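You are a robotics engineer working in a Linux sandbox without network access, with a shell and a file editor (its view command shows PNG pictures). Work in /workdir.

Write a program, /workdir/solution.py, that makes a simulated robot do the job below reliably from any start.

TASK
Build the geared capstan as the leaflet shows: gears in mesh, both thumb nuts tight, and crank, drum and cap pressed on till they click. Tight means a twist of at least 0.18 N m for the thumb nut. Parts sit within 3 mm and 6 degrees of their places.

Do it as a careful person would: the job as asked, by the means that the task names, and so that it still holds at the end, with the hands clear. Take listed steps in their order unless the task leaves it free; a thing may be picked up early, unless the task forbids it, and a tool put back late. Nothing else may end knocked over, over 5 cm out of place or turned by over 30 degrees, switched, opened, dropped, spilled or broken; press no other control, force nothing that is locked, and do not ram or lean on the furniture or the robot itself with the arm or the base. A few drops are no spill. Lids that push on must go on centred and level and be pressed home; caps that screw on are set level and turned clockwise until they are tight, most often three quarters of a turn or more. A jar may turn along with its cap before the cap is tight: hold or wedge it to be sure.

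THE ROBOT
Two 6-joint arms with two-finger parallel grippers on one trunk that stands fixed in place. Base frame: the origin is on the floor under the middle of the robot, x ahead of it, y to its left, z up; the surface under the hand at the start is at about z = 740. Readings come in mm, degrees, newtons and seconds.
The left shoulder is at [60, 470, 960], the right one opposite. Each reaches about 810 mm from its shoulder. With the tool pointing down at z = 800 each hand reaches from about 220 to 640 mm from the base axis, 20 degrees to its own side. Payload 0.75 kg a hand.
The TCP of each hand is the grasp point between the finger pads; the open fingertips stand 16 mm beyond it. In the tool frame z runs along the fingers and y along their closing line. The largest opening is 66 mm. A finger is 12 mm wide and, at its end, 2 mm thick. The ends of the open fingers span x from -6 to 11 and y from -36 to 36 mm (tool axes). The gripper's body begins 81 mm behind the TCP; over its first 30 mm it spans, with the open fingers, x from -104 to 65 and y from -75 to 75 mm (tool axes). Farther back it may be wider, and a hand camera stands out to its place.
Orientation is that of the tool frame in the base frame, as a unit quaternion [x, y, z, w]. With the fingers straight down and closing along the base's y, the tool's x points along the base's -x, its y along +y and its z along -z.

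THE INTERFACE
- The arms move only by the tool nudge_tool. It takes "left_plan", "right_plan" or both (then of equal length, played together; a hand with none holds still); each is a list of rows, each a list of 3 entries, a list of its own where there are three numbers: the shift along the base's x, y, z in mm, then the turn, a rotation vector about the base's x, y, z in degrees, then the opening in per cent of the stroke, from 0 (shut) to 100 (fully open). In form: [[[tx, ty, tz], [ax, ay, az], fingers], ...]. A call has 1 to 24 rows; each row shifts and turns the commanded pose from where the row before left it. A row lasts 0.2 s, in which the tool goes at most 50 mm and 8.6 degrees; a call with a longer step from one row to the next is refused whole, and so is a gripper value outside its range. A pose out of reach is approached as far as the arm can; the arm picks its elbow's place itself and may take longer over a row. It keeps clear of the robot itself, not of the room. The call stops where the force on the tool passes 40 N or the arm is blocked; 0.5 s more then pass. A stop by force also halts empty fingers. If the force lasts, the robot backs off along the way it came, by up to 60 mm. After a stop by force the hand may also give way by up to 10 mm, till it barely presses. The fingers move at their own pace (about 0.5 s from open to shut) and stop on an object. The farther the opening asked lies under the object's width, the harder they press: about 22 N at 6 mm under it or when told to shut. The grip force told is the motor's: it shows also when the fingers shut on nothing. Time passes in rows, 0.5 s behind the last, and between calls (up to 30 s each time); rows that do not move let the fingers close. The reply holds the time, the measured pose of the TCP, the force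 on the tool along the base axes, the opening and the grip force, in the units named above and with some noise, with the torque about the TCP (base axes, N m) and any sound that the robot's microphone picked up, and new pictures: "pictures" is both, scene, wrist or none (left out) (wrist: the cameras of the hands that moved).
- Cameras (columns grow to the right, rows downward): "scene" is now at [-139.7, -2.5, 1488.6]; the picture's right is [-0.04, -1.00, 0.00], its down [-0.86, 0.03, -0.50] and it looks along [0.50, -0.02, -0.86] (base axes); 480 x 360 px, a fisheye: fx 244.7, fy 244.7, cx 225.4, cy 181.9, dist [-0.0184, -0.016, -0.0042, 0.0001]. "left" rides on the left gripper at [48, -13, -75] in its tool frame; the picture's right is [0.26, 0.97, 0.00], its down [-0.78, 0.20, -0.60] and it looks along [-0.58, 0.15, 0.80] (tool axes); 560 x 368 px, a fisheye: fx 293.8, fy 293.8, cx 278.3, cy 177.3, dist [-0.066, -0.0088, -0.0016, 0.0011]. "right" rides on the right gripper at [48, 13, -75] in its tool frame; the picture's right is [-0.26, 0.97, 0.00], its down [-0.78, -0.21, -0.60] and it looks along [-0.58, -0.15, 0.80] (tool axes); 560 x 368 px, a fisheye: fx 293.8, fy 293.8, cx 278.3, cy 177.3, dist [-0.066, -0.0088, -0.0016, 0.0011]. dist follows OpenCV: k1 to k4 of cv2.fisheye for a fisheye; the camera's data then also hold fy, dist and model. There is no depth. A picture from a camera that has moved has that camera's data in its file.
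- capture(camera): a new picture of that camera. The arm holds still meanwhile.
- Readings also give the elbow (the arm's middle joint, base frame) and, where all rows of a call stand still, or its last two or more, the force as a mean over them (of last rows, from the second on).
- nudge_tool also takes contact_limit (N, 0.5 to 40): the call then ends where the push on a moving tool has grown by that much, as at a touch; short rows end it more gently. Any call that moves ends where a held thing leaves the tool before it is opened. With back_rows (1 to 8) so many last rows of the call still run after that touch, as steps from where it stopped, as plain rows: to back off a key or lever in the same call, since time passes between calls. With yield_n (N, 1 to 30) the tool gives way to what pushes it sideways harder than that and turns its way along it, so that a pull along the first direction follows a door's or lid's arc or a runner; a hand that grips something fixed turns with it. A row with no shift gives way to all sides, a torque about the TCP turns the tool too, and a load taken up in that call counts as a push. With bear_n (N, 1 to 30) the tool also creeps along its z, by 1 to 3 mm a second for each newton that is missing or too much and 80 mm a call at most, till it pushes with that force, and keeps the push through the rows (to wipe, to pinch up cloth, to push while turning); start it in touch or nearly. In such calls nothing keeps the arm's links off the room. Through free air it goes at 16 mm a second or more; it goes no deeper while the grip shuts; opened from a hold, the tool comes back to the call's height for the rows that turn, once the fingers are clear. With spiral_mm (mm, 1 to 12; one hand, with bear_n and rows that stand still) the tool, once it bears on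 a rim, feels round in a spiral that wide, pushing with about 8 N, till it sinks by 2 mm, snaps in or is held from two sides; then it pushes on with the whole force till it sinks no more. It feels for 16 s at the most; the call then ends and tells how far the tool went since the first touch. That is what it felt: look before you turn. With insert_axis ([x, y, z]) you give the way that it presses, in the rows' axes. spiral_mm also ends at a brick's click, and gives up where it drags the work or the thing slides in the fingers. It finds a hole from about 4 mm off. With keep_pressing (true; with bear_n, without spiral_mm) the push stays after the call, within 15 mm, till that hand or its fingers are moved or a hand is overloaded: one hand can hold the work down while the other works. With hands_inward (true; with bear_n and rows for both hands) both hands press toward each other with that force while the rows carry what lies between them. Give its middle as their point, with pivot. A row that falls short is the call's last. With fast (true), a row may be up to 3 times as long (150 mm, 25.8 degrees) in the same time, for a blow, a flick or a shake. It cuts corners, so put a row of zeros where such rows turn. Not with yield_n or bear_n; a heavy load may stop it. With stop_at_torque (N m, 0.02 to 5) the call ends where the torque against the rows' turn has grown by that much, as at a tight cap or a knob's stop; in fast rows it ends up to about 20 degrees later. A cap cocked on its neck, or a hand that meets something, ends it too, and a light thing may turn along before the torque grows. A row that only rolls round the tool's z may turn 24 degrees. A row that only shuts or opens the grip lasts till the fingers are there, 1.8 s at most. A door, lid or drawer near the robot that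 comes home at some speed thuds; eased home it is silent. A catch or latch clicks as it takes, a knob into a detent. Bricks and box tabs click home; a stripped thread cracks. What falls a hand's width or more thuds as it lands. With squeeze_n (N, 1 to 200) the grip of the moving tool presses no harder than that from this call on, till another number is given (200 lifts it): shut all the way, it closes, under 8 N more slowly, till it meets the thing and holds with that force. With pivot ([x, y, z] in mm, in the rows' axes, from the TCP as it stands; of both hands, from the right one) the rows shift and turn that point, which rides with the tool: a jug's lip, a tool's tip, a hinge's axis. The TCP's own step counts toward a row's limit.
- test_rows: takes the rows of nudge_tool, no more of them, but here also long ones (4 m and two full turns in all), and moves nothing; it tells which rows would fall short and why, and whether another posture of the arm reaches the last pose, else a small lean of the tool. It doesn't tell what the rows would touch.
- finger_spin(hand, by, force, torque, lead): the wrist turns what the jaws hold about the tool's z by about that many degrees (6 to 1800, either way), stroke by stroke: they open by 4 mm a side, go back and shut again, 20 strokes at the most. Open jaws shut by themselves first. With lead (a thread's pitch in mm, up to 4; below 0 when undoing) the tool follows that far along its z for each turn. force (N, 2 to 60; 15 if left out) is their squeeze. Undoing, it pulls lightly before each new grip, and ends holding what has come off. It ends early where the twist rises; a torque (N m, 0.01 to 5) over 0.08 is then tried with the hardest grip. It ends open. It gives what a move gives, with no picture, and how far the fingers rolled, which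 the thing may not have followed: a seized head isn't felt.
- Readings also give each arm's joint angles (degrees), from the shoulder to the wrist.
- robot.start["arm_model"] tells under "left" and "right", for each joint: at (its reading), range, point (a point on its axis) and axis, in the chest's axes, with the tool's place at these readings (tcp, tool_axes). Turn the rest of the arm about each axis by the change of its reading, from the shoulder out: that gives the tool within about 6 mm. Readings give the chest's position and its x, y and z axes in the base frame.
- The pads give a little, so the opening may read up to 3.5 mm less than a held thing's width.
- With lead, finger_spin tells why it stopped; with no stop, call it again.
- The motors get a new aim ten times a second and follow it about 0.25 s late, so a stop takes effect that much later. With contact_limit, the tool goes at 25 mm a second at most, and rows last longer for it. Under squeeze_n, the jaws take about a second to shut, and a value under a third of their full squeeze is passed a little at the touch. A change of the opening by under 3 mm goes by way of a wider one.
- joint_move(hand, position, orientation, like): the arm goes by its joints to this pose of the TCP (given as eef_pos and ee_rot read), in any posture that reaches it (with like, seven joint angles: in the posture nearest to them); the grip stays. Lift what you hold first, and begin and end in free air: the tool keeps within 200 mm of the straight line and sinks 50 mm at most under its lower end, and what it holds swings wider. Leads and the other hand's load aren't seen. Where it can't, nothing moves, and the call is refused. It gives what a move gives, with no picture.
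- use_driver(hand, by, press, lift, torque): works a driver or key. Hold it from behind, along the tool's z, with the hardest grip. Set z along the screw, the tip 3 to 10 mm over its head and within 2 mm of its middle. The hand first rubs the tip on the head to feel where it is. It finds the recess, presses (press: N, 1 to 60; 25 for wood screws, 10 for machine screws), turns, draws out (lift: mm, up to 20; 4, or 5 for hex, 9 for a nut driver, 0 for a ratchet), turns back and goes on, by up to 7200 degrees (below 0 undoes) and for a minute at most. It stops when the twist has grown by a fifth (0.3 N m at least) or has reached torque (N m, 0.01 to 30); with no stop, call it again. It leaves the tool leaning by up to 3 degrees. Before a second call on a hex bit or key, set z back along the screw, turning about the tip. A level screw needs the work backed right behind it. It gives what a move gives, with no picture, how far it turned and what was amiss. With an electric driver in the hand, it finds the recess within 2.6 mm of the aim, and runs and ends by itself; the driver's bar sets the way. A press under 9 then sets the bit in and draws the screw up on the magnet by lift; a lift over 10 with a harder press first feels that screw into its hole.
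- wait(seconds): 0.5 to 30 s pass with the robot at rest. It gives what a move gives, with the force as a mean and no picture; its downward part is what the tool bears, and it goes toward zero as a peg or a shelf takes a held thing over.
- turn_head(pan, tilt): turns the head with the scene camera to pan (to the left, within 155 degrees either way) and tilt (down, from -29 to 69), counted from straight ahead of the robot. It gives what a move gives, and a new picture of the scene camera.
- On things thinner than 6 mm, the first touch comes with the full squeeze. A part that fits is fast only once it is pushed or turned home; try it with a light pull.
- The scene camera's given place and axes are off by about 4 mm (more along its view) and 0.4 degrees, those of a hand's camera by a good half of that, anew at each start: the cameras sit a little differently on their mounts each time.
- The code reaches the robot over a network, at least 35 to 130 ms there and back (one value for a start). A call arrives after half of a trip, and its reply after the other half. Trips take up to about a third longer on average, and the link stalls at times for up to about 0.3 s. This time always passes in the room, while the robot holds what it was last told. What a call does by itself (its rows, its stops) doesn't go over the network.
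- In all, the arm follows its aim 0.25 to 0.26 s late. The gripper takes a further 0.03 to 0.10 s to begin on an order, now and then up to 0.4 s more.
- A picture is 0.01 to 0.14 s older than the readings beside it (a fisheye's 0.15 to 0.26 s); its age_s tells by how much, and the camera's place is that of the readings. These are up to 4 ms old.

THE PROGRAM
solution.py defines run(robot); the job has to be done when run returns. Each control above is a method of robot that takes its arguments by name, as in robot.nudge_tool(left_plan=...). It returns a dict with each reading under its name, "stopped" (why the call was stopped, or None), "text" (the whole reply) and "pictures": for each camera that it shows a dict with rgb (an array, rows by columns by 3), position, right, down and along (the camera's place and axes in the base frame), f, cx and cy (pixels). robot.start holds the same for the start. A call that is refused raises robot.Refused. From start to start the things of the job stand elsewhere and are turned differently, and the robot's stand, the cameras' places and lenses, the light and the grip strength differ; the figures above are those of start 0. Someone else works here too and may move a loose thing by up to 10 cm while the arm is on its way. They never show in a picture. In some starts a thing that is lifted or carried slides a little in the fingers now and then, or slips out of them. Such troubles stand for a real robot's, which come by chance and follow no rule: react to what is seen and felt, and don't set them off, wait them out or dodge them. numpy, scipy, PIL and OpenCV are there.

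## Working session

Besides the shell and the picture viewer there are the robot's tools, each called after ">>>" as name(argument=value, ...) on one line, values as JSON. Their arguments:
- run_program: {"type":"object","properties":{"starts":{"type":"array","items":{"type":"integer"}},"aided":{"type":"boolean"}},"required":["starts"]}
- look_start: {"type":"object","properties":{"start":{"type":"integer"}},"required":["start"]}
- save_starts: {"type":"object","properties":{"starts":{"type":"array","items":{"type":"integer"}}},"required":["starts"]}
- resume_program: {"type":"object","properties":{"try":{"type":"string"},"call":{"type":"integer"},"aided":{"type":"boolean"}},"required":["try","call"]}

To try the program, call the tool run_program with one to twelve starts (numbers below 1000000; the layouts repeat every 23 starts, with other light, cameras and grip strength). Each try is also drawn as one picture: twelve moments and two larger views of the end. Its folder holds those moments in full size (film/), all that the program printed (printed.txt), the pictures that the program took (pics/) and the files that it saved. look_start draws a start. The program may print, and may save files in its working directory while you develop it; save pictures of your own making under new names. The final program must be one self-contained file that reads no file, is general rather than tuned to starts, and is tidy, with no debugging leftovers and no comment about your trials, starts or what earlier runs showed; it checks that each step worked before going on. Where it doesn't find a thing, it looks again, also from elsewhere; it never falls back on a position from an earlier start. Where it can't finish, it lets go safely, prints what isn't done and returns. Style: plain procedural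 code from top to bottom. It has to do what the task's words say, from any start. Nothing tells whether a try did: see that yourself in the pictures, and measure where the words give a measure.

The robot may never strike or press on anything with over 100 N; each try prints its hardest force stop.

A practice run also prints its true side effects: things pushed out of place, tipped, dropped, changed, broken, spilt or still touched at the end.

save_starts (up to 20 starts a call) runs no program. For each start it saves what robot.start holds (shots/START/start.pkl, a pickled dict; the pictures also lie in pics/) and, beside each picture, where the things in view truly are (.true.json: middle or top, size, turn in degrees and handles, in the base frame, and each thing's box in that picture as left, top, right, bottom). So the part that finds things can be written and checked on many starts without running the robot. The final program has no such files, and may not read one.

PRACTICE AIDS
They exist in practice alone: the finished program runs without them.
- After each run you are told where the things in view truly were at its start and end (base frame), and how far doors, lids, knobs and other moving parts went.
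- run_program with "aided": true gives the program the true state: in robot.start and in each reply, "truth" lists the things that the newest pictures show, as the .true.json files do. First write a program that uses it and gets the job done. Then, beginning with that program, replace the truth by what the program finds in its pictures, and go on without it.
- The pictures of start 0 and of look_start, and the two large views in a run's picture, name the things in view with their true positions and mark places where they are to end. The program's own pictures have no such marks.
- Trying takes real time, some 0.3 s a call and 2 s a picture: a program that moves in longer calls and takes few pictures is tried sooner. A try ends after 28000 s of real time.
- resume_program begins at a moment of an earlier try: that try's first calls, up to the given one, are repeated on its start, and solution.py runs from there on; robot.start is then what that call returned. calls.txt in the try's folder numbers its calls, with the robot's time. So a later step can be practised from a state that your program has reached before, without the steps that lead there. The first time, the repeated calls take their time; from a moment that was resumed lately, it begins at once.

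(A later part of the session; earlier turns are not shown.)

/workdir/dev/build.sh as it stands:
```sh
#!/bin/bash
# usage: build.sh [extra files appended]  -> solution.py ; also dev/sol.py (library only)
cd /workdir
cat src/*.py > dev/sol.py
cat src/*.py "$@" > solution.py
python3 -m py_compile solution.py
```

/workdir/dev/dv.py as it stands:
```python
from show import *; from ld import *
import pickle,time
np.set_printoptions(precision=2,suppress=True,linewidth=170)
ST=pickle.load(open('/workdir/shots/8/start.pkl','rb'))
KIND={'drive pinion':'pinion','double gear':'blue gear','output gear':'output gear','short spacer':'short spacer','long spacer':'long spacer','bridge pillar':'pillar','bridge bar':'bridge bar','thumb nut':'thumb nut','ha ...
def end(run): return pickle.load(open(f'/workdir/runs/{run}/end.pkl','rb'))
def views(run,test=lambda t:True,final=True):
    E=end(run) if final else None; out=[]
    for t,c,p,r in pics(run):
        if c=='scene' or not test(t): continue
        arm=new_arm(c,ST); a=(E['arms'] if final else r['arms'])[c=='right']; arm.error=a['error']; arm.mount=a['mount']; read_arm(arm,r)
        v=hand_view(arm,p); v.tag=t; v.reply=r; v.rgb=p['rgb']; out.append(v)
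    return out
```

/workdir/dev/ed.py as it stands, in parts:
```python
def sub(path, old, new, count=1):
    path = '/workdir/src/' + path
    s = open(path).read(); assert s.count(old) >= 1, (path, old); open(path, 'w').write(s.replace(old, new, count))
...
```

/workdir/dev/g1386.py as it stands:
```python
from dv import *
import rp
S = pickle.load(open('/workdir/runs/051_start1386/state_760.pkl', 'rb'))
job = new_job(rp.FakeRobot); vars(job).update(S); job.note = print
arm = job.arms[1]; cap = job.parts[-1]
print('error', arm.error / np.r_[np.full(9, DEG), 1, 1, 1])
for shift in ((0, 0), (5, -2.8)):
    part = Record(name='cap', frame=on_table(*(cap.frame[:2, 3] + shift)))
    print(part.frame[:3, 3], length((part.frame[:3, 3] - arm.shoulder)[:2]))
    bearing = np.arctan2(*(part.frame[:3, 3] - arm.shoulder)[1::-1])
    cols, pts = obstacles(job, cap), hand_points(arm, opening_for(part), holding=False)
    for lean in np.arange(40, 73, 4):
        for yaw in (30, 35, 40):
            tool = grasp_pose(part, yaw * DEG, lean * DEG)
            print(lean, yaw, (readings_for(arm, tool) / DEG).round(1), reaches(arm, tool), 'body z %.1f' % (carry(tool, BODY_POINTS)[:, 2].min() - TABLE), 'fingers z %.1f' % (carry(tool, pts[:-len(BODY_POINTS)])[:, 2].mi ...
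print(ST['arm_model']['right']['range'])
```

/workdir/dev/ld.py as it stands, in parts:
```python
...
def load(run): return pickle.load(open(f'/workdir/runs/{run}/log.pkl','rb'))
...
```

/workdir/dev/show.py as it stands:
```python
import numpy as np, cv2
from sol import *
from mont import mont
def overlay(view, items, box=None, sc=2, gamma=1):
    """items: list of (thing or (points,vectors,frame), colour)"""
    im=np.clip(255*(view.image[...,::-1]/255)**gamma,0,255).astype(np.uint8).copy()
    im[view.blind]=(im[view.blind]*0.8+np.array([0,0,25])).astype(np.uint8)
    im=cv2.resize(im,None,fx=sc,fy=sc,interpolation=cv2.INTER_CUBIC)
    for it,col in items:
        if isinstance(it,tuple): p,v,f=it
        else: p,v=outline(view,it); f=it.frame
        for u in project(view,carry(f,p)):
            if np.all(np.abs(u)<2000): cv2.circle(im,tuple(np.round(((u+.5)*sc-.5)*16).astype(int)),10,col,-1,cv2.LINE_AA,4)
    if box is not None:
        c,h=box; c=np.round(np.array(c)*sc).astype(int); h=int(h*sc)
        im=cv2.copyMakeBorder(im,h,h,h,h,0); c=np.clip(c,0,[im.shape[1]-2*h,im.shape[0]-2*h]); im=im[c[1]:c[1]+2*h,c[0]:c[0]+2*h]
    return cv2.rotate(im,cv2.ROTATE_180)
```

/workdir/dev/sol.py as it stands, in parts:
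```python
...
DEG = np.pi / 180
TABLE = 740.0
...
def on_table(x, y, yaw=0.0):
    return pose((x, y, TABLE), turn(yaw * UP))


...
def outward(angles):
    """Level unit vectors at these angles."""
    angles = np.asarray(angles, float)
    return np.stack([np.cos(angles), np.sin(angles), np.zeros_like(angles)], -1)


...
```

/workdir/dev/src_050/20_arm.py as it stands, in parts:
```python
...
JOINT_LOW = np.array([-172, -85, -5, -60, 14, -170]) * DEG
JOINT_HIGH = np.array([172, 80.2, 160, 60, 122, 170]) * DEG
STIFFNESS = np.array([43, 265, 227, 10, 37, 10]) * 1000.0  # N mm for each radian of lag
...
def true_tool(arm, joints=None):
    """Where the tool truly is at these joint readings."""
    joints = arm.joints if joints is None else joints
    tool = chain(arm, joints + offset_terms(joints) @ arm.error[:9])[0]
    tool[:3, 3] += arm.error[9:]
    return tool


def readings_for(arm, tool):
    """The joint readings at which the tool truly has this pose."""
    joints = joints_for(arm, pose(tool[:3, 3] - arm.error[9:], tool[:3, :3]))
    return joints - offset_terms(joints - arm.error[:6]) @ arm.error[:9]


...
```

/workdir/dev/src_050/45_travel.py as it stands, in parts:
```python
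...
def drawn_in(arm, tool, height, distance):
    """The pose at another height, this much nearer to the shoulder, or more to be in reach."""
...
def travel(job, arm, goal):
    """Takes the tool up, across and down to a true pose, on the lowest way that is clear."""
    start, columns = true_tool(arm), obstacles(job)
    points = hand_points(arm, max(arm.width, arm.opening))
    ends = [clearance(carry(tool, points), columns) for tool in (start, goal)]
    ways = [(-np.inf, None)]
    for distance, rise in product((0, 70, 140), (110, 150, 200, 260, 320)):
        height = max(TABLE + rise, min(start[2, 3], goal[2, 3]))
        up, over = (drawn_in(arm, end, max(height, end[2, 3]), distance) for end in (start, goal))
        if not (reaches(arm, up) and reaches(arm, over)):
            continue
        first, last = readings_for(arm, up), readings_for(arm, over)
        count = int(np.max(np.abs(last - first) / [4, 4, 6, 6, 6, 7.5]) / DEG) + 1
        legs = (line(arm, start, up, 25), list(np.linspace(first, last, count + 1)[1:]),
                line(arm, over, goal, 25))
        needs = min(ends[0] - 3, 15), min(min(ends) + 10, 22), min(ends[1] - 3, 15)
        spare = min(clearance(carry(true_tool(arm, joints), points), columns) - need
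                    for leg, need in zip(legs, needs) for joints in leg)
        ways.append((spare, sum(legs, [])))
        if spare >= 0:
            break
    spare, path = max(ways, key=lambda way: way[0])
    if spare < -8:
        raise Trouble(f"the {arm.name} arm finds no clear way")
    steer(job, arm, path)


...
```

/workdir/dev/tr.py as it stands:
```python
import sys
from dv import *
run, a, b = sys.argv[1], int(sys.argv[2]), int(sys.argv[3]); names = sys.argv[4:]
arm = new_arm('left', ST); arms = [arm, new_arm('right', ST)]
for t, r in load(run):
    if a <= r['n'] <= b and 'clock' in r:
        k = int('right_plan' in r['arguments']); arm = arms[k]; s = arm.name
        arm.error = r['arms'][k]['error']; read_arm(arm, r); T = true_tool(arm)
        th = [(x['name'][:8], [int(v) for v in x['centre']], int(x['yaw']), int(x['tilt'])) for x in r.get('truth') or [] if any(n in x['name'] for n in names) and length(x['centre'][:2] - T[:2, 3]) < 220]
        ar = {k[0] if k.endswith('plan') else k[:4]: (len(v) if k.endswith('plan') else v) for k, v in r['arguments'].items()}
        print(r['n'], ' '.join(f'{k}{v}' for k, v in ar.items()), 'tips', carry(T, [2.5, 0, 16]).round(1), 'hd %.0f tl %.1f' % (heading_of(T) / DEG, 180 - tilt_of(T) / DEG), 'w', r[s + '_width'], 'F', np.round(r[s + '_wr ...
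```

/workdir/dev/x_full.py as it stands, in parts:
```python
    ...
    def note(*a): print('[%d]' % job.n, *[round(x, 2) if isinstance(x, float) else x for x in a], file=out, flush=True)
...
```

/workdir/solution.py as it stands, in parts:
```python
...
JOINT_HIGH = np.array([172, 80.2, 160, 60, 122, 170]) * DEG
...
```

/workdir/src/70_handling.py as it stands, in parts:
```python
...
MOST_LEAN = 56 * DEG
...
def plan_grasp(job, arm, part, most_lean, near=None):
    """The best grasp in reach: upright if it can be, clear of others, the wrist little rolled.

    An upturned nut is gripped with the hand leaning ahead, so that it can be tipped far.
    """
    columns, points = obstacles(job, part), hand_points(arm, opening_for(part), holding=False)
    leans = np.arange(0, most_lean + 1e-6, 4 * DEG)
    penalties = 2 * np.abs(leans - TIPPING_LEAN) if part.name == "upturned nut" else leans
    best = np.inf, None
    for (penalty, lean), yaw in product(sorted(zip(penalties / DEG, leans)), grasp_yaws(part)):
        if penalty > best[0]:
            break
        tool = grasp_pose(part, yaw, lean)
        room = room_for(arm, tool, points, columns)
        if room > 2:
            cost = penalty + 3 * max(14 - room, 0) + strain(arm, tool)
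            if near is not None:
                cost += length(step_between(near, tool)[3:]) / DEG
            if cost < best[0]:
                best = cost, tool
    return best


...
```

```bash
cd /workdir/dev && python3 - <<'EOF'
from ed import *
sub('20_arm.py', 'JOINT_HIGH = np.array([172, 80.2,', 'JOINT_HIGH = np.array([172, 81.7,')
sub('70_handling.py', 'leans = np.arange(0, most_lean + 1e-6, 4 * DEG)', 'leans = np.arange(0, most_lean + 1e-6, 2 * DEG)')
sub('45_travel.py', '''    """Takes the tool up, across and down to a true pose, on the lowest way that is clear."""
''', '''    """Takes the tool up, across and down to a true pose, on the lowest way that is clear.

    A held part is kept low and rises along the way, so that it does not fall far if it slips.
    """
''')
sub('45_travel.py', '''    ways = [(-np.inf, None)]
    for distance, rise in product((0, 70, 140), (110, 150, 200, 260, 320)):
        height = max(TABLE + rise, min(start[2, 3], goal[2, 3]))
        up, over = (drawn_in(arm, end, max(height, end[2, 3]), distance) for end in (start, goal))
''', '''    lowest, lift = (85, 15) if arm.held else (110, 0)
    ways = [(-np.inf, None)]
    for distance, rise in product((0, 70, 140), (0, 20, 40, 90, 150, 210)):
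        height = max(TABLE + lowest + rise, min(start[2, 3], goal[2, 3]))
        up, over = (drawn_in(arm, end, max(height, end[2, 3] + lift), distance)
                    for end in (start, goal))
''')
sub('45_travel.py', '''    if spare < -8:
''', '''    job.note("way", arm.held and arm.held.name, len(ways) - 1, spare, [round(true_tool(arm, j)[2, 3] - TABLE) for j in path[::3]]) if arm.held or spare < 0 else 0
    if spare < -8:
''')
EOF
cd .. && dev/build.sh dev/x_common.py dev/x_full.py && cd dev && python3 reach1.py | tail -1 && cat >> g1386.py <<'EOF'
import time
for d in (0, 5, 8, 11):
    cap.frame = on_table(*(S['parts'][-1].frame[:2, 3] * 0 + np.array([654.4, -47.8]) + d * outward(35 * DEG)[:2]))
    t0 = time.process_time(); c, tool = plan_grasp(job, arm, cap, MOST_LEAN)
    print(d, c, tool is not None and (readings_for(arm, tool) / DEG).round(1), '%.2f s' % (time.process_time() - t0))
EOF
python3 g1386.py | tail -4; grep -n -A12 'SETBACK' ../runs/051_start1164/notes.txt | cut -c1-150 | grep -v views | head -50; ls ../runs/051_start1164
```

```text
cap reach percentiles [734. 735. 737. 738. 740. 742. 749.]
0 110.87983285779664 [ 35.1  80.   35.1  10.2  16.6 -17.7] 0.10 s
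5 116.07705448893859 [ 37.8  80.9  34.3 -22.7  15.   22.2] 0.10 s
8 123.38116513375093 [ 35.   81.7  32.6  11.7  15.4 -19. ] 0.09 s
11 inf False 0.09 s
73:[132] SETBACK the pinion is not where it was
74-[135] plate 0.95 0.91 919.76 [-0.12  0.49  0.82  0.11 -0.2   0.07]
76-[143] is pillar 0.6 [438.93 332.55]
77-[143] is pinion 0.53 [607.83 438.98]
78-[145] hover pinion 0.82 0.73 [-0.88 -0.31  0.39]
79-[148] at grasp pinion 0.8 0.76 [0.3  0.38 0.55] [ 0.32 -0.77  0.32  0.09 -0.13 -0.08]
80-[149] width 14.4
81-[153] held pinion 0.83 [-0.12  0.08 -0.1  -0.18 -0.18 -0.58]
82-[153] plate 0.96 0.89 515.77 [ 0.24 -0.69 -0.38  0.19 -0.05 -0.07]
83-[155] seek t 309.8 [-0.27 53.88 43.8 ] F [2.3, -2.3, 4.0] M [0.09, 0.04, 0.05] w 14.4  []
84-[156] slide t 310.8 [-0.26 54.35 32.9 ] F [1.7, 0.5, 3.1] M [-0.02, 0.11, -0.06] w 14.4  []
85-[157] slide t 311.7 [ 0.04 54.21 22.31] F [0.9, -2.9, 3.5] M [0.11, 0.01, 0.04] w 14.4  []
--
246:[511] SETBACK the thumb nut has slipped out of the fingers
247-[516] plate 0.98 0.93 393.4 [-0.57  1.08 -0.81  0.07  0.06 -0.04]
249-[528] is cap 0.71 [ 346.24 -160.77]
250-[528] is drum 0.66 [ 303.36 -258.26]
251-[528] is thumb nut 0.63 [ 372.97 -241.81]
252-[531] rests thumb nut 0.91 0.87 [('upturned nut', 0.46, 0.45), ('nut on edge', 0.39, 0.12)]
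253-[531] hover thumb nut 0.91 0.87 [ 3.29 -2.27 -0.16]
254-[535] rests thumb nut 0.86 0.82 [('upturned nut', 0.44, 0.42), ('nut on edge', 0.5, 0.22)]
255-[535] at grasp thumb nut 0.86 0.82 [-0.16  0.17  0.18] [ 0.69  0.5   0.03  0.37 -0.06 -0.76]
256-[536] width 24.2
257:[537] SETBACK the thumb nut has slipped out of the fingers
258-[542] plate 0.99 0.94 511.42 [ 0.2  -0.52 -0.65 -0.04 -0.02  0.01]
260-[552] is cap 0.74 [ 347.92 -161.71]
261-[552] is drum 0.62 [ 303.79 -257.89]
262-[552] is thumb nut 0.58 [ 372.17 -241.54]
263-[555] rests thumb nut 0.93 0.88 [('upturned nut', 0.42, 0.41), ('nut on edge', 0.4, 0.16)]
264-[555] hover thumb nut 0.93 0.88 [ 4.74 -2.16 -0.21]
265-[560] rests thumb nut 0.79 0.74 [('upturned nut', 0.23, 0.15), ('nut on edge', 0.51, 0.23)]
266-[560] at grasp thumb nut 0.79 0.74 [0.42 0.17 0.13] [-0.19 -0.89  0.22 -0.1  -0.03  0.15]
267-[561] width 24.2
268-[564] held thumb nut 0.8 [ 0.43 -0.06  0.24 -0.14 -1.42 -0.16]
269-[566] set down thumb nut [271.78 -30.63 739.51] 0.14 1.5
calls.txt
end.pkl
film
film.png
log.pkl
notes.txt
pics
printed.txt
solution.py
state_107.pkl
state_129.pkl
state_162.pkl
state_204.pkl
state_244.pkl
state_288.pkl
state_311.pkl
state_338.pkl
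state_359.pkl
state_502.pkl
state_64.pkl
state_723.pkl
state_758.pkl
state_80.pkl
state_803.pkl
```

```bash
cd /workdir/dev && python3 tr.py 051_start1164 507 512 nut; python3 tr.py 051_start1164 534 538 nut;  python3 tr.py 051_start1164 559 563 nut; python3 tr.py 051_start1385 338 342 nut; python3 - <<'EOF'
from dv import *
for run, ns in (('051_start1164', (510, 511, 536, 537, 561, 562)), ('051_start1385', (339, 340, 341))):
  for t, r in load(run):
    if r['n'] in ns:
        print(r['n'], r['clock'], r['right_grip_force'], r['left_grip_force'], r.get('heard'), r['stopped'])
EOF
```

```text
507 r3 tips [ 377.2 -239.6  743.5] hd -10 tl 0.3 w 45.6 F [-4 -3  4] ('thumb nu', [385, -239, 747], -56, 0) 
508 r1 tips [ 378.  -240.3  742.1] hd -10 tl 0.1 w 45.6 F [-6 -3  4] ('thumb nu', [385, -239, 747], -56, 0) 
509 r1 pictwrist tips [ 378.2 -240.3  742.1] hd -10 tl 0.2 w 45.6 F [-5 -3  3] ('thumb nu', [385, -239, 747], -56, 0) 
510 r2 tips [ 378.4 -240.3  742. ] hd -10 tl 0.2 w 24.2 F [-6 -4  4] ('thumb nu', [385, -239, 747], -56, 0) 
511 r4 tips [ 378.7 -240.8  772. ] hd -10 tl 0.1 w 0.0 F [ 1  0 -6] ('thumb nu', [385, -242, 748], -54, 4) 
512 r2 tips [ 379.1 -240.5  772.5] hd -10 tl 0.2 w 44.9 F [ 0  1 -6] ('thumb nu', [384, -243, 747], -55, 0) 
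534 r1 tips [ 376.8 -243.6  742.4] hd -11 tl 0.3 w 45.6 F [-6 -4  2] ('thumb nu', [384, -243, 747], -55, 0) 
535 r1 pictwrist tips [ 377.  -243.5  742.5] hd -11 tl 0.4 w 45.6 F [-6 -3  3] ('thumb nu', [384, -243, 747], -55, 0) 
536 r2 tips [ 378.  -243.1  742.8] hd -11 tl 0.4 w 24.2 F [-3 -2  4] ('thumb nu', [385, -242, 747], -55, 1) 
537 r4 tips [ 378.5 -244.1  772.9] hd -11 tl 0.1 w 10.9 F [ 0  1 -5] ('thumb nu', [386, -235, 752], -43, 49) 
538 r2 tips [ 379.1 -243.8  774.2] hd -11 tl 0.1 w 44.9 F [ 1  2 -6] ('thumb nu', [385, -242, 747], -55, 0) 
559 r1 tips [ 377.3 -244.4  742.2] hd -10 tl 0.0 w 45.6 F [ 6  4 -6] ('thumb nu', [385, -242, 747], -55, 0) 
560 r1 pictwrist tips [ 376.7 -244.6  742.7] hd -10 tl 0.1 w 45.6 F [ 7  4 -6] ('thumb nu', [385, -242, 747], -55, 0) 
561 r2 tips [ 375.6 -244.6  742.7] hd -10 tl 0.2 w 24.2 F [7 3 0] ('thumb nu', [384, -243, 747], -54, 0) 
562 r4 tips [ 375.9 -245.   772. ] hd -10 tl 0.1 w 24.2 F [ 0 -1 -6] ('thumb nu', [384, -244, 776], -54, 0) 
563 r14 tips [265.1 -28.  768.3] hd 30 tl 0.6 w 24.2 F [0 2 1] ('thumb nu', [273, -26, 773], -14, 1) 
338 l1 pictwrist tips [370.5  68.6 741.6] hd -10 tl 0.2 w 46.4 F [-1  1  3] ('thumb nu', [371, 65, 747], -101, 0) 
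339 l2 tips [370.9  69.1 741.3] hd -10 tl 0.2 w 25.0 F [-1  2  4] ('thumb nu', [372, 67, 747], -101, 1) 
340 l4 tips [371.8  69.2 772.1] hd -10 tl 0.4 w 26.2 F [ 0  0 -6] ('thumb nu', [371, 60, 749], -102, 17) 
341 l20 tips [373.9  66.8 802. ] hd -10 tl 0.9 w 0.0 F [ 1 -1  3] ('thumb nu', [371, 62, 747], -101, 0) stopped in row 3 (left hand): 
342 l2 tips [372.9  68.  800.3] hd -10 tl 0.6 w 44.7 F [-1  2  2] ('thumb nu', [371, 62, 747], -101, 0) 
510 865.6 32.8 0.1 None None
511 867.0 12.3 0.1 None None
536 925.7 33.3 0.1 None None
537 927.0 0.0 0.1 None None
561 979.8 33.2 0.1 None None
562 981.1 32.9 0.0 None None
339 584.5 0.1 32.7 None None
340 585.9 0.2 0.0 None None
341 587.1 0.1 24.9 None stopped in row 3 (left hand): the held thing left the tool; the commanded pose is now the measured one
```

```bash
cd /workdir
python3 dev/final.py && cp solution.py dev/final_052.py; dev/build.sh dev/x_common.py dev/x_full.py
```

```text
unused []
2127 lines
```

>>> run_program(starts=[1386,1388,1390,1391,1392,1393,1394,1395,1396,1397,1399,1401], aided=true)

```text
start 1386: the program ran to its end; ended at 1282 s after 773 calls; force stops 10, the hardest at 47 N; side effects: none; picture: runs/052_start1386/film.png
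truly, at the start (base frame, mm): drive pinion middle [565.0, 445.0, 766.0], turned -111.0 degrees; double gear middle [387.0, 557.0, 750.0], turned 18.0 degrees; double gear middle [674.0, 244.0, 750.0], turned 24.0 degrees; output gear middle [586.0, -147.0, 755.0], turned 128.0 degrees; short spacer middle [594.0, 564.0, 745.0], turned 12.0 degrees; long spacer middle [614.0, 383.0, 751.0], turned -173.0 degrees; bridge pillar middle [473.0, 307.0, 757.0], turned -90.0 degrees; bridge pillar middle [710.0, 331.0, 757.0], turned -18.0 degrees; bridge bar middle [413.0, 228.0, 744.0], turned 92.0 degrees; thumb nut middle [425.0, -202.0, 747.0], turned -110.0 degrees; thumb nut middle [589.0, -30.0, 747.0], turned 77.0 degrees; hand crank middle [647.0, 51.0, 754.0], turned 4.0 degrees; capstan drum middle [453.0, -29.0, 763.0], turned 129.0 degrees; drum cap middle [654.0, -54.0, 748.0], turned -131.0 degrees; capstan bedplate middle [545.0, 200.0, 775.0], turned -90.0 degrees; launch motor middle [370.0, -261.0, 750.0], turned -96.0 degrees
truly, at the end (base frame, mm): drive pinion middle [534.0, 262.0, 778.0], turned 121.0 degrees; double gear middle [529.0, 226.0, 762.0], turned -150.0 degrees; double gear middle [523.0, 191.0, 773.0], turned -107.0 degrees; output gear middle [517.0, 155.0, 789.0], turned -80.0 degrees; long spacer middle [517.0, 156.0, 763.0], turned 58.0 degrees; bridge pillar middle [510.0, 110.0, 769.0], turned -122.0 degrees; bridge bar middle [526.0, 209.0, 790.0], turned -99.0 degrees; thumb nut middle [425.0, -201.0, 747.0], turned -110.0 degrees; hand crank middle [647.0, 51.0, 754.0], turned 4.0 degrees; capstan drum middle [453.0, -29.0, 763.0], turned 129.0 degrees; steering servo middle [365.0, -350.0, 753.0], turned -82.0 degrees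; main deck middle [395.0, -535.0, 758.0], turned -88.0 degrees; trim weight middle [445.0, -365.0, 748.0], turned -95.0 degrees; launch motor middle [370.0, -261.0, 750.0], turned -96.0 degrees; launch battery middle [445.0, -270.0, 750.0], turned -86.0 degrees; launch hull middle [560.0, -620.0, 788.0], turned -90.0 degrees
Setback: the output gear is not where it was.
Setback: the fingers did not close on the thumb nut.
Setback: the right arm was stopped: stopped in row 1 (right hand): the force on the tool passed its limit at 41 N (the readings are from after the stop); the commanded pose is now the measured one.
Setback: the right arm was stopped: stopped in row 1 (right hand): the force on the tool passed its limit at 40 N (the readings are from after the stop); the commanded pose is now the measured one.
Setback: the right arm was stopped: stopped in row 1 (right hand): the force on the tool passed its limit at 40 N (the readings are from after the stop); the commanded pose is now the measured one.
Setback: the right arm was stopped: stopped in row 1 (right hand): the force on the tool passed its limit at 46 N (the readings are from after the stop); the commanded pose is now the measured one.
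Setback: the right arm was stopped: stopped in row 1 (right hand): the force on the tool passed its limit at 40 N (the readings are from after the stop); the commanded pose is now the measured one.
Setback: the right arm was stopped: stopped in row 1 (right hand): the force on the tool passed its limit at 40 N (the readings are from after the stop); the commanded pose is now the measured one.
Setback: the right arm was stopped: stopped in row 1 (right hand): the force on the tool passed its limit at 41 N (the readings are from after the stop); the commanded pose is now the measured one.
Setback: the right arm was stopped: stopped in row 1 (right hand): the force on the tool passed its limit at 47 N (the readings are from after the stop); the commanded pose is now the measured one.
Setback: the right arm was stopped: stopped in row 1 (right hand): the force on the tool passed its limit at 40 N (the readings are from after the stop); the commanded pose is now the measured one.
thumb nut the right arm was stopped: stopped in row 1 (right hand): the force on the tool passed its limit at 40 N (the readings are from after the stop); the commanded pose is now the measured one

start 1388: the program ran to its end; ended at 1274 s after 729 calls; force stops 0; side effects: none; picture: runs/052_start1388/film.png
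truly, at the start (base frame, mm): drive pinion middle [413.0, 479.0, 766.0], turned 143.0 degrees; double gear middle [271.0, 341.0, 750.0], turned -67.0 degrees; double gear middle [643.0, -102.0, 750.0], turned -96.0 degrees; output gear middle [344.0, -83.0, 755.0], turned 125.0 degrees; short spacer middle [347.0, 207.0, 745.0], turned 117.0 degrees; long spacer middle [409.0, 363.0, 751.0], turned -129.0 degrees; bridge pillar middle [520.0, 133.0, 757.0], turned -34.0 degrees; bridge pillar middle [327.0, 422.0, 757.0], turned -36.0 degrees; bridge bar middle [288.0, 135.0, 744.0], turned -90.0 degrees; thumb nut middle [591.0, -309.0, 747.0], turned 4.0 degrees; thumb nut middle [343.0, 56.0, 747.0], turned -12.0 degrees; hand crank middle [448.0, -242.0, 754.0], turned 2.0 degrees; capstan drum middle [456.0, -133.0, 763.0], turned -96.0 degrees; drum cap middle [526.0, -101.0, 748.0], turned -37.0 degrees; capstan bedplate middle [445.0, 100.0, 775.0], turned -90.0 degrees; launch battery middle [345.0, -370.0, 750.0], turned -86.0 degrees
truly, at the end (base frame, mm): drive pinion middle [431.0, 168.0, 778.0], turned 5.0 degrees; double gear middle [424.0, 133.0, 762.0], turned 179.0 degrees; double gear middle [418.0, 98.0, 773.0], turned 29.0 degrees; output gear middle [412.0, 62.0, 789.0], turned -120.0 degrees; bridge pillar middle [404.0, 17.0, 769.0], turned 95.0 degrees; bridge bar middle [421.0, 116.0, 790.0], turned -100.0 degrees; thumb nut middle [404.0, 17.0, 802.0], turned -77.0 degrees; thumb nut middle [439.0, 214.0, 802.0], turned -120.0 degrees; hand crank middle [431.0, 168.0, 812.0], turned -29.0 degrees; capstan drum middle [412.0, 62.0, 820.0], turned -137.0 degrees; drum cap middle [412.0, 62.0, 844.0], turned -107.0 degrees; steering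 servo middle [265.0, -450.0, 753.0], turned -82.0 degrees; trim weight middle [345.0, -465.0, 748.0], turned -95.0 degrees; launch motor middle [270.0, -361.0, 750.0], turned -96.0 degrees; launch battery middle [345.0, -370.0, 750.0], turned -86.0 degrees; deck bollard middle [440.0, -450.0, 750.0], turned -90.0 degrees
built

start 1390: the program ran to its end; ended at 1281 s after 724 calls; force stops 0; side effects: none; picture: runs/052_start1390/film.png
truly, at the start (base frame, mm): drive pinion middle [243.0, 319.0, 766.0], turned -24.0 degrees; double gear middle [576.0, 261.0, 750.0], turned 3.0 degrees; double gear middle [535.0, 62.0, 750.0], turned -165.0 degrees; output gear middle [377.0, -240.0, 755.0], turned -73.0 degrees; short spacer middle [464.0, 317.0, 745.0], turned 92.0 degrees; long spacer middle [463.0, 391.0, 751.0], turned 15.0 degrees; bridge pillar middle [279.0, 256.0, 757.0], turned -140.0 degrees; bridge pillar middle [435.0, 263.0, 757.0], turned -43.0 degrees; bridge bar middle [290.0, 100.0, 744.0], turned 115.0 degrees; thumb nut middle [255.0, -214.0, 747.0], turned 95.0 degrees; thumb nut middle [514.0, -237.0, 747.0], turned -66.0 degrees; hand crank middle [518.0, -137.0, 754.0], turned -14.0 degrees; capstan drum middle [536.0, -67.0, 763.0], turned 164.0 degrees; drum cap middle [418.0, -150.0, 748.0], turned 23.0 degrees; capstan bedplate middle [445.0, 100.0, 775.0], turned -90.0 degrees; launch battery middle [345.0, -370.0, 750.0], turned -86.0 degrees
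truly, at the end (base frame, mm): drive pinion middle [427.0, 169.0, 778.0], turned -147.0 degrees; double gear middle [420.0, 133.0, 762.0], turned -126.0 degrees; double gear middle [413.0, 98.0, 773.0], turned 107.0 degrees; output gear middle [405.0, 63.0, 789.0], turned 137.0 degrees; bridge pillar middle [395.0, 18.0, 769.0], turned 145.0 degrees; bridge bar middle [416.0, 116.0, 790.0], turned 78.0 degrees; thumb nut middle [437.0, 213.0, 802.0], turned 34.0 degrees; thumb nut middle [395.0, 18.0, 802.0], turned -152.0 degrees; hand crank middle [427.0, 169.0, 812.0], turned -97.0 degrees; capstan drum middle [405.0, 63.0, 820.0], turned 86.0 degrees; drum cap middle [405.0, 63.0, 844.0], turned -30.0 degrees; steering servo middle [265.0, -450.0, 753.0], turned -82.0 degrees; launch motor middle [270.0, -361.0, 750.0], turned -96.0 degrees; trim weight middle [345.0, -465.0, 748.0], turned -95.0 degrees; launch battery middle [345.0, -370.0, 750.0], turned -86.0 degrees; deck bollard middle [440.0, -450.0, 750.0], turned -90.0 degrees
Setback: the long spacer is not where it was.
built

start 1391: the program ran to its end; ended at 1333 s after 775 calls; force stops 0; side effects: none; picture: runs/052_start1391/film.png
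truly, at the start (base frame, mm): drive pinion middle [551.0, 285.0, 766.0], turned -87.0 degrees; double gear middle [643.0, 286.0, 750.0], turned 70.0 degrees; double gear middle [613.0, 25.0, 750.0], turned 27.0 degrees; output gear middle [562.0, -154.0, 755.0], turned 154.0 degrees; short spacer middle [457.0, 447.0, 745.0], turned -138.0 degrees; long spacer middle [319.0, 327.0, 751.0], turned 18.0 degrees; bridge pillar middle [395.0, 141.0, 757.0], turned -171.0 degrees; bridge pillar middle [300.0, 402.0, 757.0], turned -149.0 degrees; bridge bar middle [330.0, 95.0, 744.0], turned -96.0 degrees; thumb nut middle [498.0, -66.0, 747.0], turned 51.0 degrees; thumb nut middle [349.0, -166.0, 747.0], turned -90.0 degrees; hand crank middle [431.0, -272.0, 754.0], turned -180.0 degrees; capstan drum middle [403.0, -184.0, 763.0], turned -114.0 degrees; drum cap middle [393.0, 21.0, 748.0], turned 46.0 degrees; capstan bedplate middle [495.0, 100.0, 775.0], turned -90.0 degrees; launch motor middle [320.0, -361.0, 750.0], turned -96.0 degrees
truly, at the end (base frame, mm): double gear middle [473.0, 151.0, 762.0], turned -56.0 degrees; double gear middle [463.0, 116.0, 773.0], turned -179.0 degrees; output gear middle [453.0, 81.0, 789.0], turned 127.0 degrees; bridge pillar middle [440.0, 38.0, 769.0], turned 92.0 degrees; bridge bar middle [468.0, 134.0, 790.0], turned -106.0 degrees; thumb nut middle [496.0, 229.0, 802.0], turned -65.0 degrees; thumb nut middle [440.0, 37.0, 802.0], turned 180.0 degrees; hand crank middle [483.0, 185.0, 812.0], turned 119.0 degrees; capstan drum middle [453.0, 81.0, 820.0], turned 174.0 degrees; drum cap middle [453.0, 81.0, 844.0], turned -93.0 degrees; steering servo middle [315.0, -450.0, 753.0], turned -82.0 degrees;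 launch motor middle [320.0, -361.0, 750.0], turned -96.0 degrees; trim weight middle [395.0, -465.0, 748.0], turned -95.0 degrees; launch battery middle [395.0, -370.0, 750.0], turned -86.0 degrees; main deck middle [345.0, -635.0, 758.0], turned -88.0 degrees; deck bollard middle [490.0, -450.0, 750.0], turned -90.0 degrees
Setback: the long spacer is not where it was.
Setback: the cap does not click.
built

start 1392: the program ran to its end; ended at 1342 s after 747 calls; force stops 0; side effects: none; picture: runs/052_start1392/film.png
truly, at the start (base frame, mm): drive pinion middle [405.0, 324.0, 766.0], turned 120.0 degrees; double gear middle [342.0, 482.0, 750.0], turned 79.0 degrees; double gear middle [522.0, -232.0, 750.0], turned 74.0 degrees; output gear middle [606.0, 119.0, 755.0], turned 105.0 degrees; long spacer middle [595.0, 469.0, 751.0], turned 0.0 degrees; bridge pillar middle [347.0, 362.0, 757.0], turned 111.0 degrees; bridge pillar middle [368.0, 36.0, 757.0], turned -100.0 degrees; bridge bar middle [320.0, 194.0, 744.0], turned -84.0 degrees; thumb nut middle [348.0, -155.0, 747.0], turned -56.0 degrees; thumb nut middle [365.0, -10.0, 747.0], turned -176.0 degrees; hand crank middle [415.0, -85.0, 754.0], turned 180.0 degrees; capstan drum middle [370.0, -259.0, 763.0], turned -104.0 degrees; drum cap middle [574.0, -31.0, 748.0], turned -4.0 degrees; capstan bedplate middle [445.0, 100.0, 775.0], turned -90.0 degrees; capstan leaflet middle [766.0, 133.0, 873.0], turned -88.0 degrees; launch battery middle [345.0, -370.0, 750.0], turned -86.0 degrees
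truly, at the end (base frame, mm): drive pinion middle [434.0, 171.0, 778.0], turned 7.0 degrees; double gear middle [428.0, 135.0, 762.0], turned -80.0 degrees; double gear middle [422.0, 100.0, 773.0], turned 27.0 degrees; output gear middle [416.0, 64.0, 789.0], turned -11.0 degrees; bridge pillar middle [408.0, 19.0, 769.0], turned 171.0 degrees; bridge bar middle [425.0, 118.0, 790.0], turned -100.0 degrees; thumb nut middle [408.0, 19.0, 802.0], turned -162.0 degrees; thumb nut middle [442.0, 216.0, 802.0], turned 27.0 degrees; hand crank middle [434.0, 171.0, 812.0], turned 115.0 degrees; capstan drum middle [416.0, 64.0, 820.0], turned -158.0 degrees; drum cap middle [416.0, 64.0, 844.0], turned -125.0 degrees; steering servo middle [265.0, -450.0, 753.0], turned -82.0 degrees; launch motor middle [270.0, -361.0, 750.0], turned -96.0 degrees; trim weight middle [345.0, -465.0, 748.0], turned -95.0 degrees; launch battery middle [345.0, -370.0, 750.0], turned -86.0 degrees; deck bollard middle [440.0, -450.0, 750.0], turned -90.0 degrees
Setback: the long spacer is not where it was.
built

start 1393: the program ran to its end; ended at 1481 s after 861 calls; force stops 0; side effects: none; picture: runs/052_start1393/film.png
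truly, at the start (base frame, mm): drive pinion middle [554.0, 95.0, 766.0], turned -169.0 degrees; double gear middle [265.0, 190.0, 750.0], turned -146.0 degrees; double gear middle [535.0, -209.0, 750.0], turned -10.0 degrees; output gear middle [392.0, -79.0, 755.0], turned -114.0 degrees; short spacer middle [558.0, 378.0, 745.0], turned 10.0 degrees; long spacer middle [419.0, 313.0, 751.0], turned -5.0 degrees; bridge pillar middle [525.0, 179.0, 757.0], turned -117.0 degrees; bridge pillar middle [457.0, 349.0, 757.0], turned 6.0 degrees; bridge bar middle [307.0, 9.0, 744.0], turned 91.0 degrees; thumb nut middle [358.0, -156.0, 747.0], turned 94.0 degrees; hand crank middle [548.0, -121.0, 754.0], turned 100.0 degrees; capstan drum middle [361.0, -259.0, 763.0], turned -79.0 degrees; drum cap middle [412.0, -150.0, 748.0], turned -142.0 degrees; capstan bedplate middle [445.0, 100.0, 775.0], turned -90.0 degrees; launch battery middle [345.0, -370.0, 750.0], turned -86.0 degrees; launch motor middle [270.0, -361.0, 750.0], turned -96.0 degrees
truly, at the end (base frame, mm): drive pinion middle [434.0, 177.0, 778.0], turned 67.0 degrees; double gear middle [427.0, 142.0, 762.0], turned 129.0 degrees; double gear middle [421.0, 106.0, 773.0], turned 162.0 degrees; output gear middle [414.0, 71.0, 789.0], turned -141.0 degrees; bridge pillar middle [406.0, 26.0, 769.0], turned 102.0 degrees; bridge bar middle [423.0, 124.0, 790.0], turned 79.0 degrees; thumb nut middle [442.0, 222.0, 802.0], turned -21.0 degrees; thumb nut middle [406.0, 26.0, 802.0], turned 6.0 degrees; hand crank middle [434.0, 177.0, 812.0], turned 19.0 degrees; capstan drum middle [414.0, 71.0, 820.0], turned -125.0 degrees; drum cap middle [414.0, 71.0, 844.0], turned 151.0 degrees; steering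 servo middle [265.0, -450.0, 753.0], turned -82.0 degrees; launch motor middle [270.0, -361.0, 750.0], turned -96.0 degrees; trim weight middle [345.0, -465.0, 748.0], turned -95.0 degrees; launch battery middle [345.0, -370.0, 750.0], turned -86.0 degrees; deck bollard middle [440.0, -450.0, 750.0], turned -90.0 degrees
Setback: the output gear is not where it was.
built

start 1394: the program ran to its end; ended at 1321 s after 775 calls; force stops 0; side effects: none; picture: runs/052_start1394/film.png
truly, at the start (base frame, mm): drive pinion middle [594.0, 349.0, 766.0], turned -159.0 degrees; double gear middle [556.0, 164.0, 750.0], turned -29.0 degrees; double gear middle [598.0, -313.0, 750.0], turned -55.0 degrees; output gear middle [490.0, -275.0, 755.0], turned -77.0 degrees; short spacer middle [485.0, 294.0, 745.0], turned -26.0 degrees; bridge pillar middle [441.0, 337.0, 757.0], turned -69.0 degrees; bridge bar middle [305.0, 158.0, 744.0], turned 107.0 degrees; thumb nut middle [346.0, -84.0, 747.0], turned -134.0 degrees; thumb nut middle [385.0, -239.0, 747.0], turned -56.0 degrees; hand crank middle [591.0, -1.0, 754.0], turned -116.0 degrees; capstan drum middle [314.0, -259.0, 763.0], turned -111.0 degrees; drum cap middle [357.0, -162.0, 748.0], turned -34.0 degrees; capstan bedplate middle [445.0, 100.0, 775.0], turned -90.0 degrees; launch battery middle [345.0, -370.0, 750.0], turned -86.0 degrees; launch motor middle [270.0, -361.0, 750.0], turned -96.0 degrees; deck bollard middle [440.0, -370.0, 750.0], turned -90.0 degrees
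truly, at the end (base frame, mm): double gear middle [423.0, 138.0, 762.0], turned -141.0 degrees; double gear middle [416.0, 102.0, 773.0], turned -112.0 degrees; output gear middle [407.0, 67.0, 789.0], turned -112.0 degrees; bridge pillar middle [397.0, 23.0, 769.0], turned 167.0 degrees; bridge bar middle [419.0, 120.0, 790.0], turned 77.0 degrees; thumb nut middle [442.0, 217.0, 802.0], turned 146.0 degrees; thumb nut middle [397.0, 22.0, 802.0], turned -110.0 degrees; hand crank middle [431.0, 173.0, 812.0], turned 65.0 degrees; capstan drum middle [407.0, 67.0, 820.0], turned -135.0 degrees; drum cap middle [407.0, 67.0, 844.0], turned -103.0 degrees; steering servo middle [265.0, -450.0, 753.0], turned -82.0 degrees; launch motor middle [270.0, -361.0, 750.0], turned -96.0 degrees; trim weight middle [345.0, -465.0, 748.0], turned -95.0 degrees; launch battery middle [345.0, -370.0, 750.0], turned -86.0 degrees; deck bollard middle [440.0, -450.0, 750.0], turned -90.0 degrees; deck bollard middle [440.0, -370.0, 750.0], turned -90.0 degrees
Setback: the thumb nut has slipped out of the fingers.
Setback: the thumb nut has slipped out of the fingers.
built

start 1395: the program ran to its end; ended at 1231 s after 698 calls; force stops 0; side effects: none; picture: runs/052_start1395/film.png
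truly, at the start (base frame, mm): drive pinion middle [315.0, 461.0, 766.0], turned -87.0 degrees; double gear middle [545.0, 259.0, 750.0], turned 171.0 degrees; double gear middle [263.0, -55.0, 750.0], turned -26.0 degrees; output gear middle [547.0, 129.0, 755.0], turned -167.0 degrees; short spacer middle [362.0, 59.0, 745.0], turned 15.0 degrees; long spacer middle [480.0, 280.0, 751.0], turned 135.0 degrees; bridge pillar middle [440.0, 327.0, 757.0], turned 57.0 degrees; bridge pillar middle [505.0, 354.0, 757.0], turned 33.0 degrees; bridge bar middle [297.0, 190.0, 744.0], turned -90.0 degrees; thumb nut middle [657.0, -216.0, 747.0], turned 94.0 degrees; hand crank middle [519.0, -146.0, 754.0], turned 95.0 degrees; capstan drum middle [447.0, -230.0, 763.0], turned -106.0 degrees; drum cap middle [366.0, -247.0, 748.0], turned 170.0 degrees; capstan bedplate middle [445.0, 100.0, 775.0], turned -90.0 degrees; launch battery middle [345.0, -370.0, 750.0], turned -86.0 degrees; launch motor middle [271.0, -360.0, 750.0], turned -96.0 degrees
truly, at the end (base frame, mm): drive pinion middle [433.0, 171.0, 778.0], turned 130.0 degrees; double gear middle [426.0, 136.0, 762.0], turned 38.0 degrees; double gear middle [420.0, 100.0, 773.0], turned -153.0 degrees; output gear middle [414.0, 65.0, 789.0], turned 105.0 degrees; bridge pillar middle [406.0, 20.0, 769.0], turned -111.0 degrees; bridge bar middle [424.0, 119.0, 790.0], turned -101.0 degrees; thumb nut middle [406.0, 20.0, 802.0], turned 25.0 degrees; thumb nut middle [441.0, 216.0, 802.0], turned 65.0 degrees; hand crank middle [433.0, 171.0, 812.0], turned 54.0 degrees; capstan drum middle [414.0, 65.0, 820.0], turned -134.0 degrees; drum cap middle [414.0, 65.0, 844.0], turned 35.0 degrees;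 steering servo middle [265.0, -450.0, 753.0], turned -82.0 degrees; launch motor middle [271.0, -360.0, 750.0], turned -96.0 degrees; trim weight middle [345.0, -465.0, 748.0], turned -95.0 degrees; launch battery middle [345.0, -370.0, 750.0], turned -86.0 degrees; deck bollard middle [440.0, -450.0, 750.0], turned -90.0 degrees
built

start 1396: the program ran to its end; ended at 1308 s after 758 calls; force stops 0; side effects: none; picture: runs/052_start1396/film.png
truly, at the start (base frame, mm): drive pinion middle [386.0, 273.0, 766.0], turned -55.0 degrees; double gear middle [298.0, 458.0, 750.0], turned -129.0 degrees; double gear middle [422.0, -137.0, 750.0], turned 66.0 degrees; output gear middle [598.0, -203.0, 755.0], turned 85.0 degrees; short spacer middle [251.0, 340.0, 745.0], turned -56.0 degrees; long spacer middle [594.0, 287.0, 751.0], turned 152.0 degrees; bridge pillar middle [452.0, 388.0, 757.0], turned 136.0 degrees; bridge pillar middle [371.0, 178.0, 757.0], turned 89.0 degrees; bridge bar middle [252.0, 87.0, 744.0], turned -96.0 degrees; thumb nut middle [427.0, -282.0, 747.0], turned 39.0 degrees; thumb nut middle [320.0, -5.0, 747.0], turned -115.0 degrees; hand crank middle [564.0, 111.0, 754.0], turned 134.0 degrees; capstan drum middle [333.0, -84.0, 763.0], turned -122.0 degrees; drum cap middle [540.0, -24.0, 748.0], turned -20.0 degrees; launch motor middle [270.0, -361.0, 750.0], turned -96.0 degrees; launch battery middle [345.0, -370.0, 750.0], turned -86.0 degrees
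truly, at the end (base frame, mm): double gear middle [418.0, 138.0, 762.0], turned 100.0 degrees; double gear middle [411.0, 102.0, 773.0], turned -49.0 degrees; output gear middle [405.0, 67.0, 789.0], turned 53.0 degrees; bridge pillar middle [396.0, 22.0, 769.0], turned 1.0 degrees; bridge bar middle [414.0, 121.0, 790.0], turned -101.0 degrees; thumb nut middle [396.0, 22.0, 802.0], turned -30.0 degrees; thumb nut middle [434.0, 218.0, 802.0], turned 150.0 degrees; hand crank middle [425.0, 173.0, 812.0], turned 23.0 degrees; capstan drum middle [405.0, 67.0, 820.0], turned 171.0 degrees; drum cap middle [405.0, 67.0, 844.0], turned 157.0 degrees; steering servo middle [265.0, -450.0, 753.0], turned -82.0 degrees; launch motor middle [270.0, -361.0, 750.0], turned -96.0 degrees; trim weight middle [345.0, -465.0, 748.0], turned -95.0 degrees; launch battery middle [345.0, -370.0, 750.0], turned -86.0 degrees; deck bollard middle [440.0, -450.0, 750.0], turned -90.0 degrees; deck bollard middle [440.0, -370.0, 750.0], turned -90.0 degrees
Setback: the long spacer is not where it was.
built

start 1397: the program ran to its end; ended at 1302 s after 749 calls; force stops 0; side effects: none; picture: runs/052_start1397/film.png
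truly, at the start (base frame, mm): drive pinion middle [518.0, -84.0, 766.0], turned -165.0 degrees; double gear middle [574.0, 338.0, 750.0], turned -24.0 degrees; double gear middle [353.0, -84.0, 750.0], turned -138.0 degrees; output gear middle [568.0, -229.0, 755.0], turned 105.0 degrees; short spacer middle [426.0, 434.0, 745.0], turned 62.0 degrees; long spacer middle [454.0, 306.0, 751.0], turned -139.0 degrees; bridge pillar middle [264.0, 246.0, 757.0], turned 118.0 degrees; bridge bar middle [316.0, 106.0, 744.0], turned -119.0 degrees; thumb nut middle [284.0, -129.0, 747.0], turned -161.0 degrees; thumb nut middle [451.0, -157.0, 747.0], turned 142.0 degrees; hand crank middle [466.0, -262.0, 754.0], turned -142.0 degrees; capstan drum middle [529.0, -158.0, 763.0], turned -175.0 degrees; drum cap middle [396.0, -301.0, 748.0], turned -167.0 degrees; capstan bedplate middle [445.0, 100.0, 775.0], turned -90.0 degrees; launch battery middle [345.0, -370.0, 750.0], turned -86.0 degrees; launch motor middle [270.0, -361.0, 750.0], turned -96.0 degrees
truly, at the end (base frame, mm): double gear middle [426.0, 134.0, 762.0], turned -152.0 degrees; double gear middle [418.0, 99.0, 773.0], turned 134.0 degrees; output gear middle [411.0, 63.0, 789.0], turned -12.0 degrees; bridge pillar middle [401.0, 19.0, 769.0], turned -41.0 degrees; bridge bar middle [422.0, 117.0, 790.0], turned 78.0 degrees; thumb nut middle [443.0, 214.0, 802.0], turned 110.0 degrees; thumb nut middle [401.0, 19.0, 802.0], turned 66.0 degrees; hand crank middle [433.0, 169.0, 812.0], turned 170.0 degrees; capstan drum middle [411.0, 64.0, 820.0], turned 129.0 degrees; drum cap middle [411.0, 64.0, 844.0], turned 124.0 degrees; steering servo middle [265.0, -450.0, 753.0], turned -82.0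 degrees; launch motor middle [270.0, -361.0, 750.0], turned -96.0 degrees; trim weight middle [345.0, -465.0, 748.0], turned -95.0 degrees; launch battery middle [345.0, -370.0, 750.0], turned -86.0 degrees; deck bollard middle [440.0, -450.0, 750.0], turned -90.0 degrees; deck bollard middle [440.0, -370.0, 750.0], turned -90.0 degrees
built

start 1399: the program ran to its end; ended at 1364 s after 792 calls; force stops 0; side effects: none; picture: runs/052_start1399/film.png
truly, at the start (base frame, mm): double gear middle [323.0, 493.0, 750.0], turned 48.0 degrees; double gear middle [513.0, -163.0, 750.0], turned 58.0 degrees; output gear middle [397.0, -271.0, 755.0], turned 144.0 degrees; short spacer middle [510.0, 293.0, 745.0], turned -82.0 degrees; long spacer middle [386.0, 75.0, 751.0], turned 35.0 degrees; bridge pillar middle [595.0, 287.0, 757.0], turned -129.0 degrees; bridge pillar middle [423.0, 26.0, 757.0], turned 66.0 degrees; bridge bar middle [355.0, 227.0, 744.0], turned 72.0 degrees; thumb nut middle [313.0, 49.0, 747.0], turned 111.0 degrees; thumb nut middle [338.0, -78.0, 747.0], turned -24.0 degrees; hand crank middle [524.0, -313.0, 754.0], turned -81.0 degrees; capstan drum middle [415.0, -174.0, 763.0], turned -99.0 degrees; drum cap middle [310.0, -246.0, 748.0], turned -160.0 degrees; capstan bedplate middle [495.0, 100.0, 775.0], turned -90.0 degrees; launch motor middle [320.0, -361.0, 750.0], turned -96.0 degrees; launch battery middle [395.0, -370.0, 750.0], turned -86.0 degrees
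truly, at the end (base frame, mm): double gear middle [463.0, 133.0, 762.0], turned -96.0 degrees; double gear middle [450.0, 99.0, 773.0], turned -29.0 degrees; output gear middle [439.0, 65.0, 789.0], turned 76.0 degrees; bridge pillar middle [423.0, 22.0, 769.0], turned 93.0 degrees; bridge bar middle [456.0, 117.0, 790.0], turned -109.0 degrees; thumb nut middle [489.0, 211.0, 802.0], turned -5.0 degrees; thumb nut middle [423.0, 22.0, 802.0], turned -129.0 degrees; hand crank middle [474.0, 167.0, 812.0], turned -171.0 degrees; capstan drum middle [439.0, 65.0, 820.0], turned -161.0 degrees; drum cap middle [439.0, 65.0, 844.0], turned 149.0 degrees; steering servo middle [315.0, -450.0, 753.0], turned -82.0 degrees; launch motor middle [320.0, -361.0, 750.0], turned -96.0 degrees; trim weight middle [395.0, -465.0, 748.0], turned -95.0 degrees; launch battery middle [395.0, -370.0, 750.0], turned -86.0 degrees; main deck middle [345.0, -635.0, 758.0], turned -88.0 degrees; deck bollard middle [490.0, -450.0, 750.0], turned -90.0 degrees
built

start 1401: the program ran to its end; ended at 1368 s after 755 calls; force stops 0; side effects: none; picture: runs/052_start1401/film.png
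truly, at the start (base frame, mm): drive pinion middle [439.0, 416.0, 766.0], turned -139.0 degrees; double gear middle [638.0, 293.0, 750.0], turned -97.0 degrees; double gear middle [634.0, -34.0, 750.0], turned -173.0 degrees; output gear middle [313.0, -73.0, 755.0], turned 151.0 degrees; short spacer middle [408.0, 3.0, 745.0], turned 122.0 degrees; long spacer middle [350.0, 157.0, 751.0], turned 2.0 degrees; bridge pillar middle [303.0, 281.0, 757.0], turned 81.0 degrees; bridge bar middle [399.0, 184.0, 744.0], turned 91.0 degrees; thumb nut middle [633.0, -252.0, 747.0], turned 5.0 degrees; thumb nut middle [593.0, -153.0, 747.0], turned 82.0 degrees; hand crank middle [500.0, -98.0, 754.0], turned -46.0 degrees; capstan drum middle [400.0, -189.0, 763.0], turned -67.0 degrees; drum cap middle [365.0, 3.0, 748.0], turned 59.0 degrees; capstan bedplate middle [495.0, 150.0, 775.0], turned -90.0 degrees; launch motor middle [321.0, -310.0, 750.0], turned -96.0 degrees; launch battery middle [395.0, -320.0, 750.0], turned -86.0 degrees
truly, at the end (base frame, mm): double gear middle [475.0, 180.0, 762.0], turned 162.0 degrees; double gear middle [470.0, 145.0, 773.0], turned -167.0 degrees; output gear middle [464.0, 109.0, 789.0], turned 84.0 degrees; long spacer middle [464.0, 109.0, 763.0], turned -87.0 degrees; bridge pillar middle [457.0, 64.0, 769.0], turned 138.0 degrees; bridge bar middle [472.0, 163.0, 790.0], turned 81.0 degrees; thumb nut middle [457.0, 64.0, 802.0], turned -45.0 degrees; thumb nut middle [488.0, 261.0, 802.0], turned 11.0 degrees; hand crank middle [481.0, 215.0, 812.0], turned -105.0 degrees; capstan drum middle [464.0, 109.0, 820.0], turned -114.0 degrees; drum cap middle [464.0, 109.0, 844.0], turned -26.0 degrees; steering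 servo middle [315.0, -400.0, 753.0], turned -82.0 degrees; trim weight middle [395.0, -415.0, 748.0], turned -95.0 degrees; launch motor middle [321.0, -310.0, 750.0], turned -96.0 degrees; main deck middle [345.0, -585.0, 758.0], turned -88.0 degrees; launch battery middle [395.0, -320.0, 750.0], turned -86.0 degrees
Setback: the thumb nut is not where it was.
built
```

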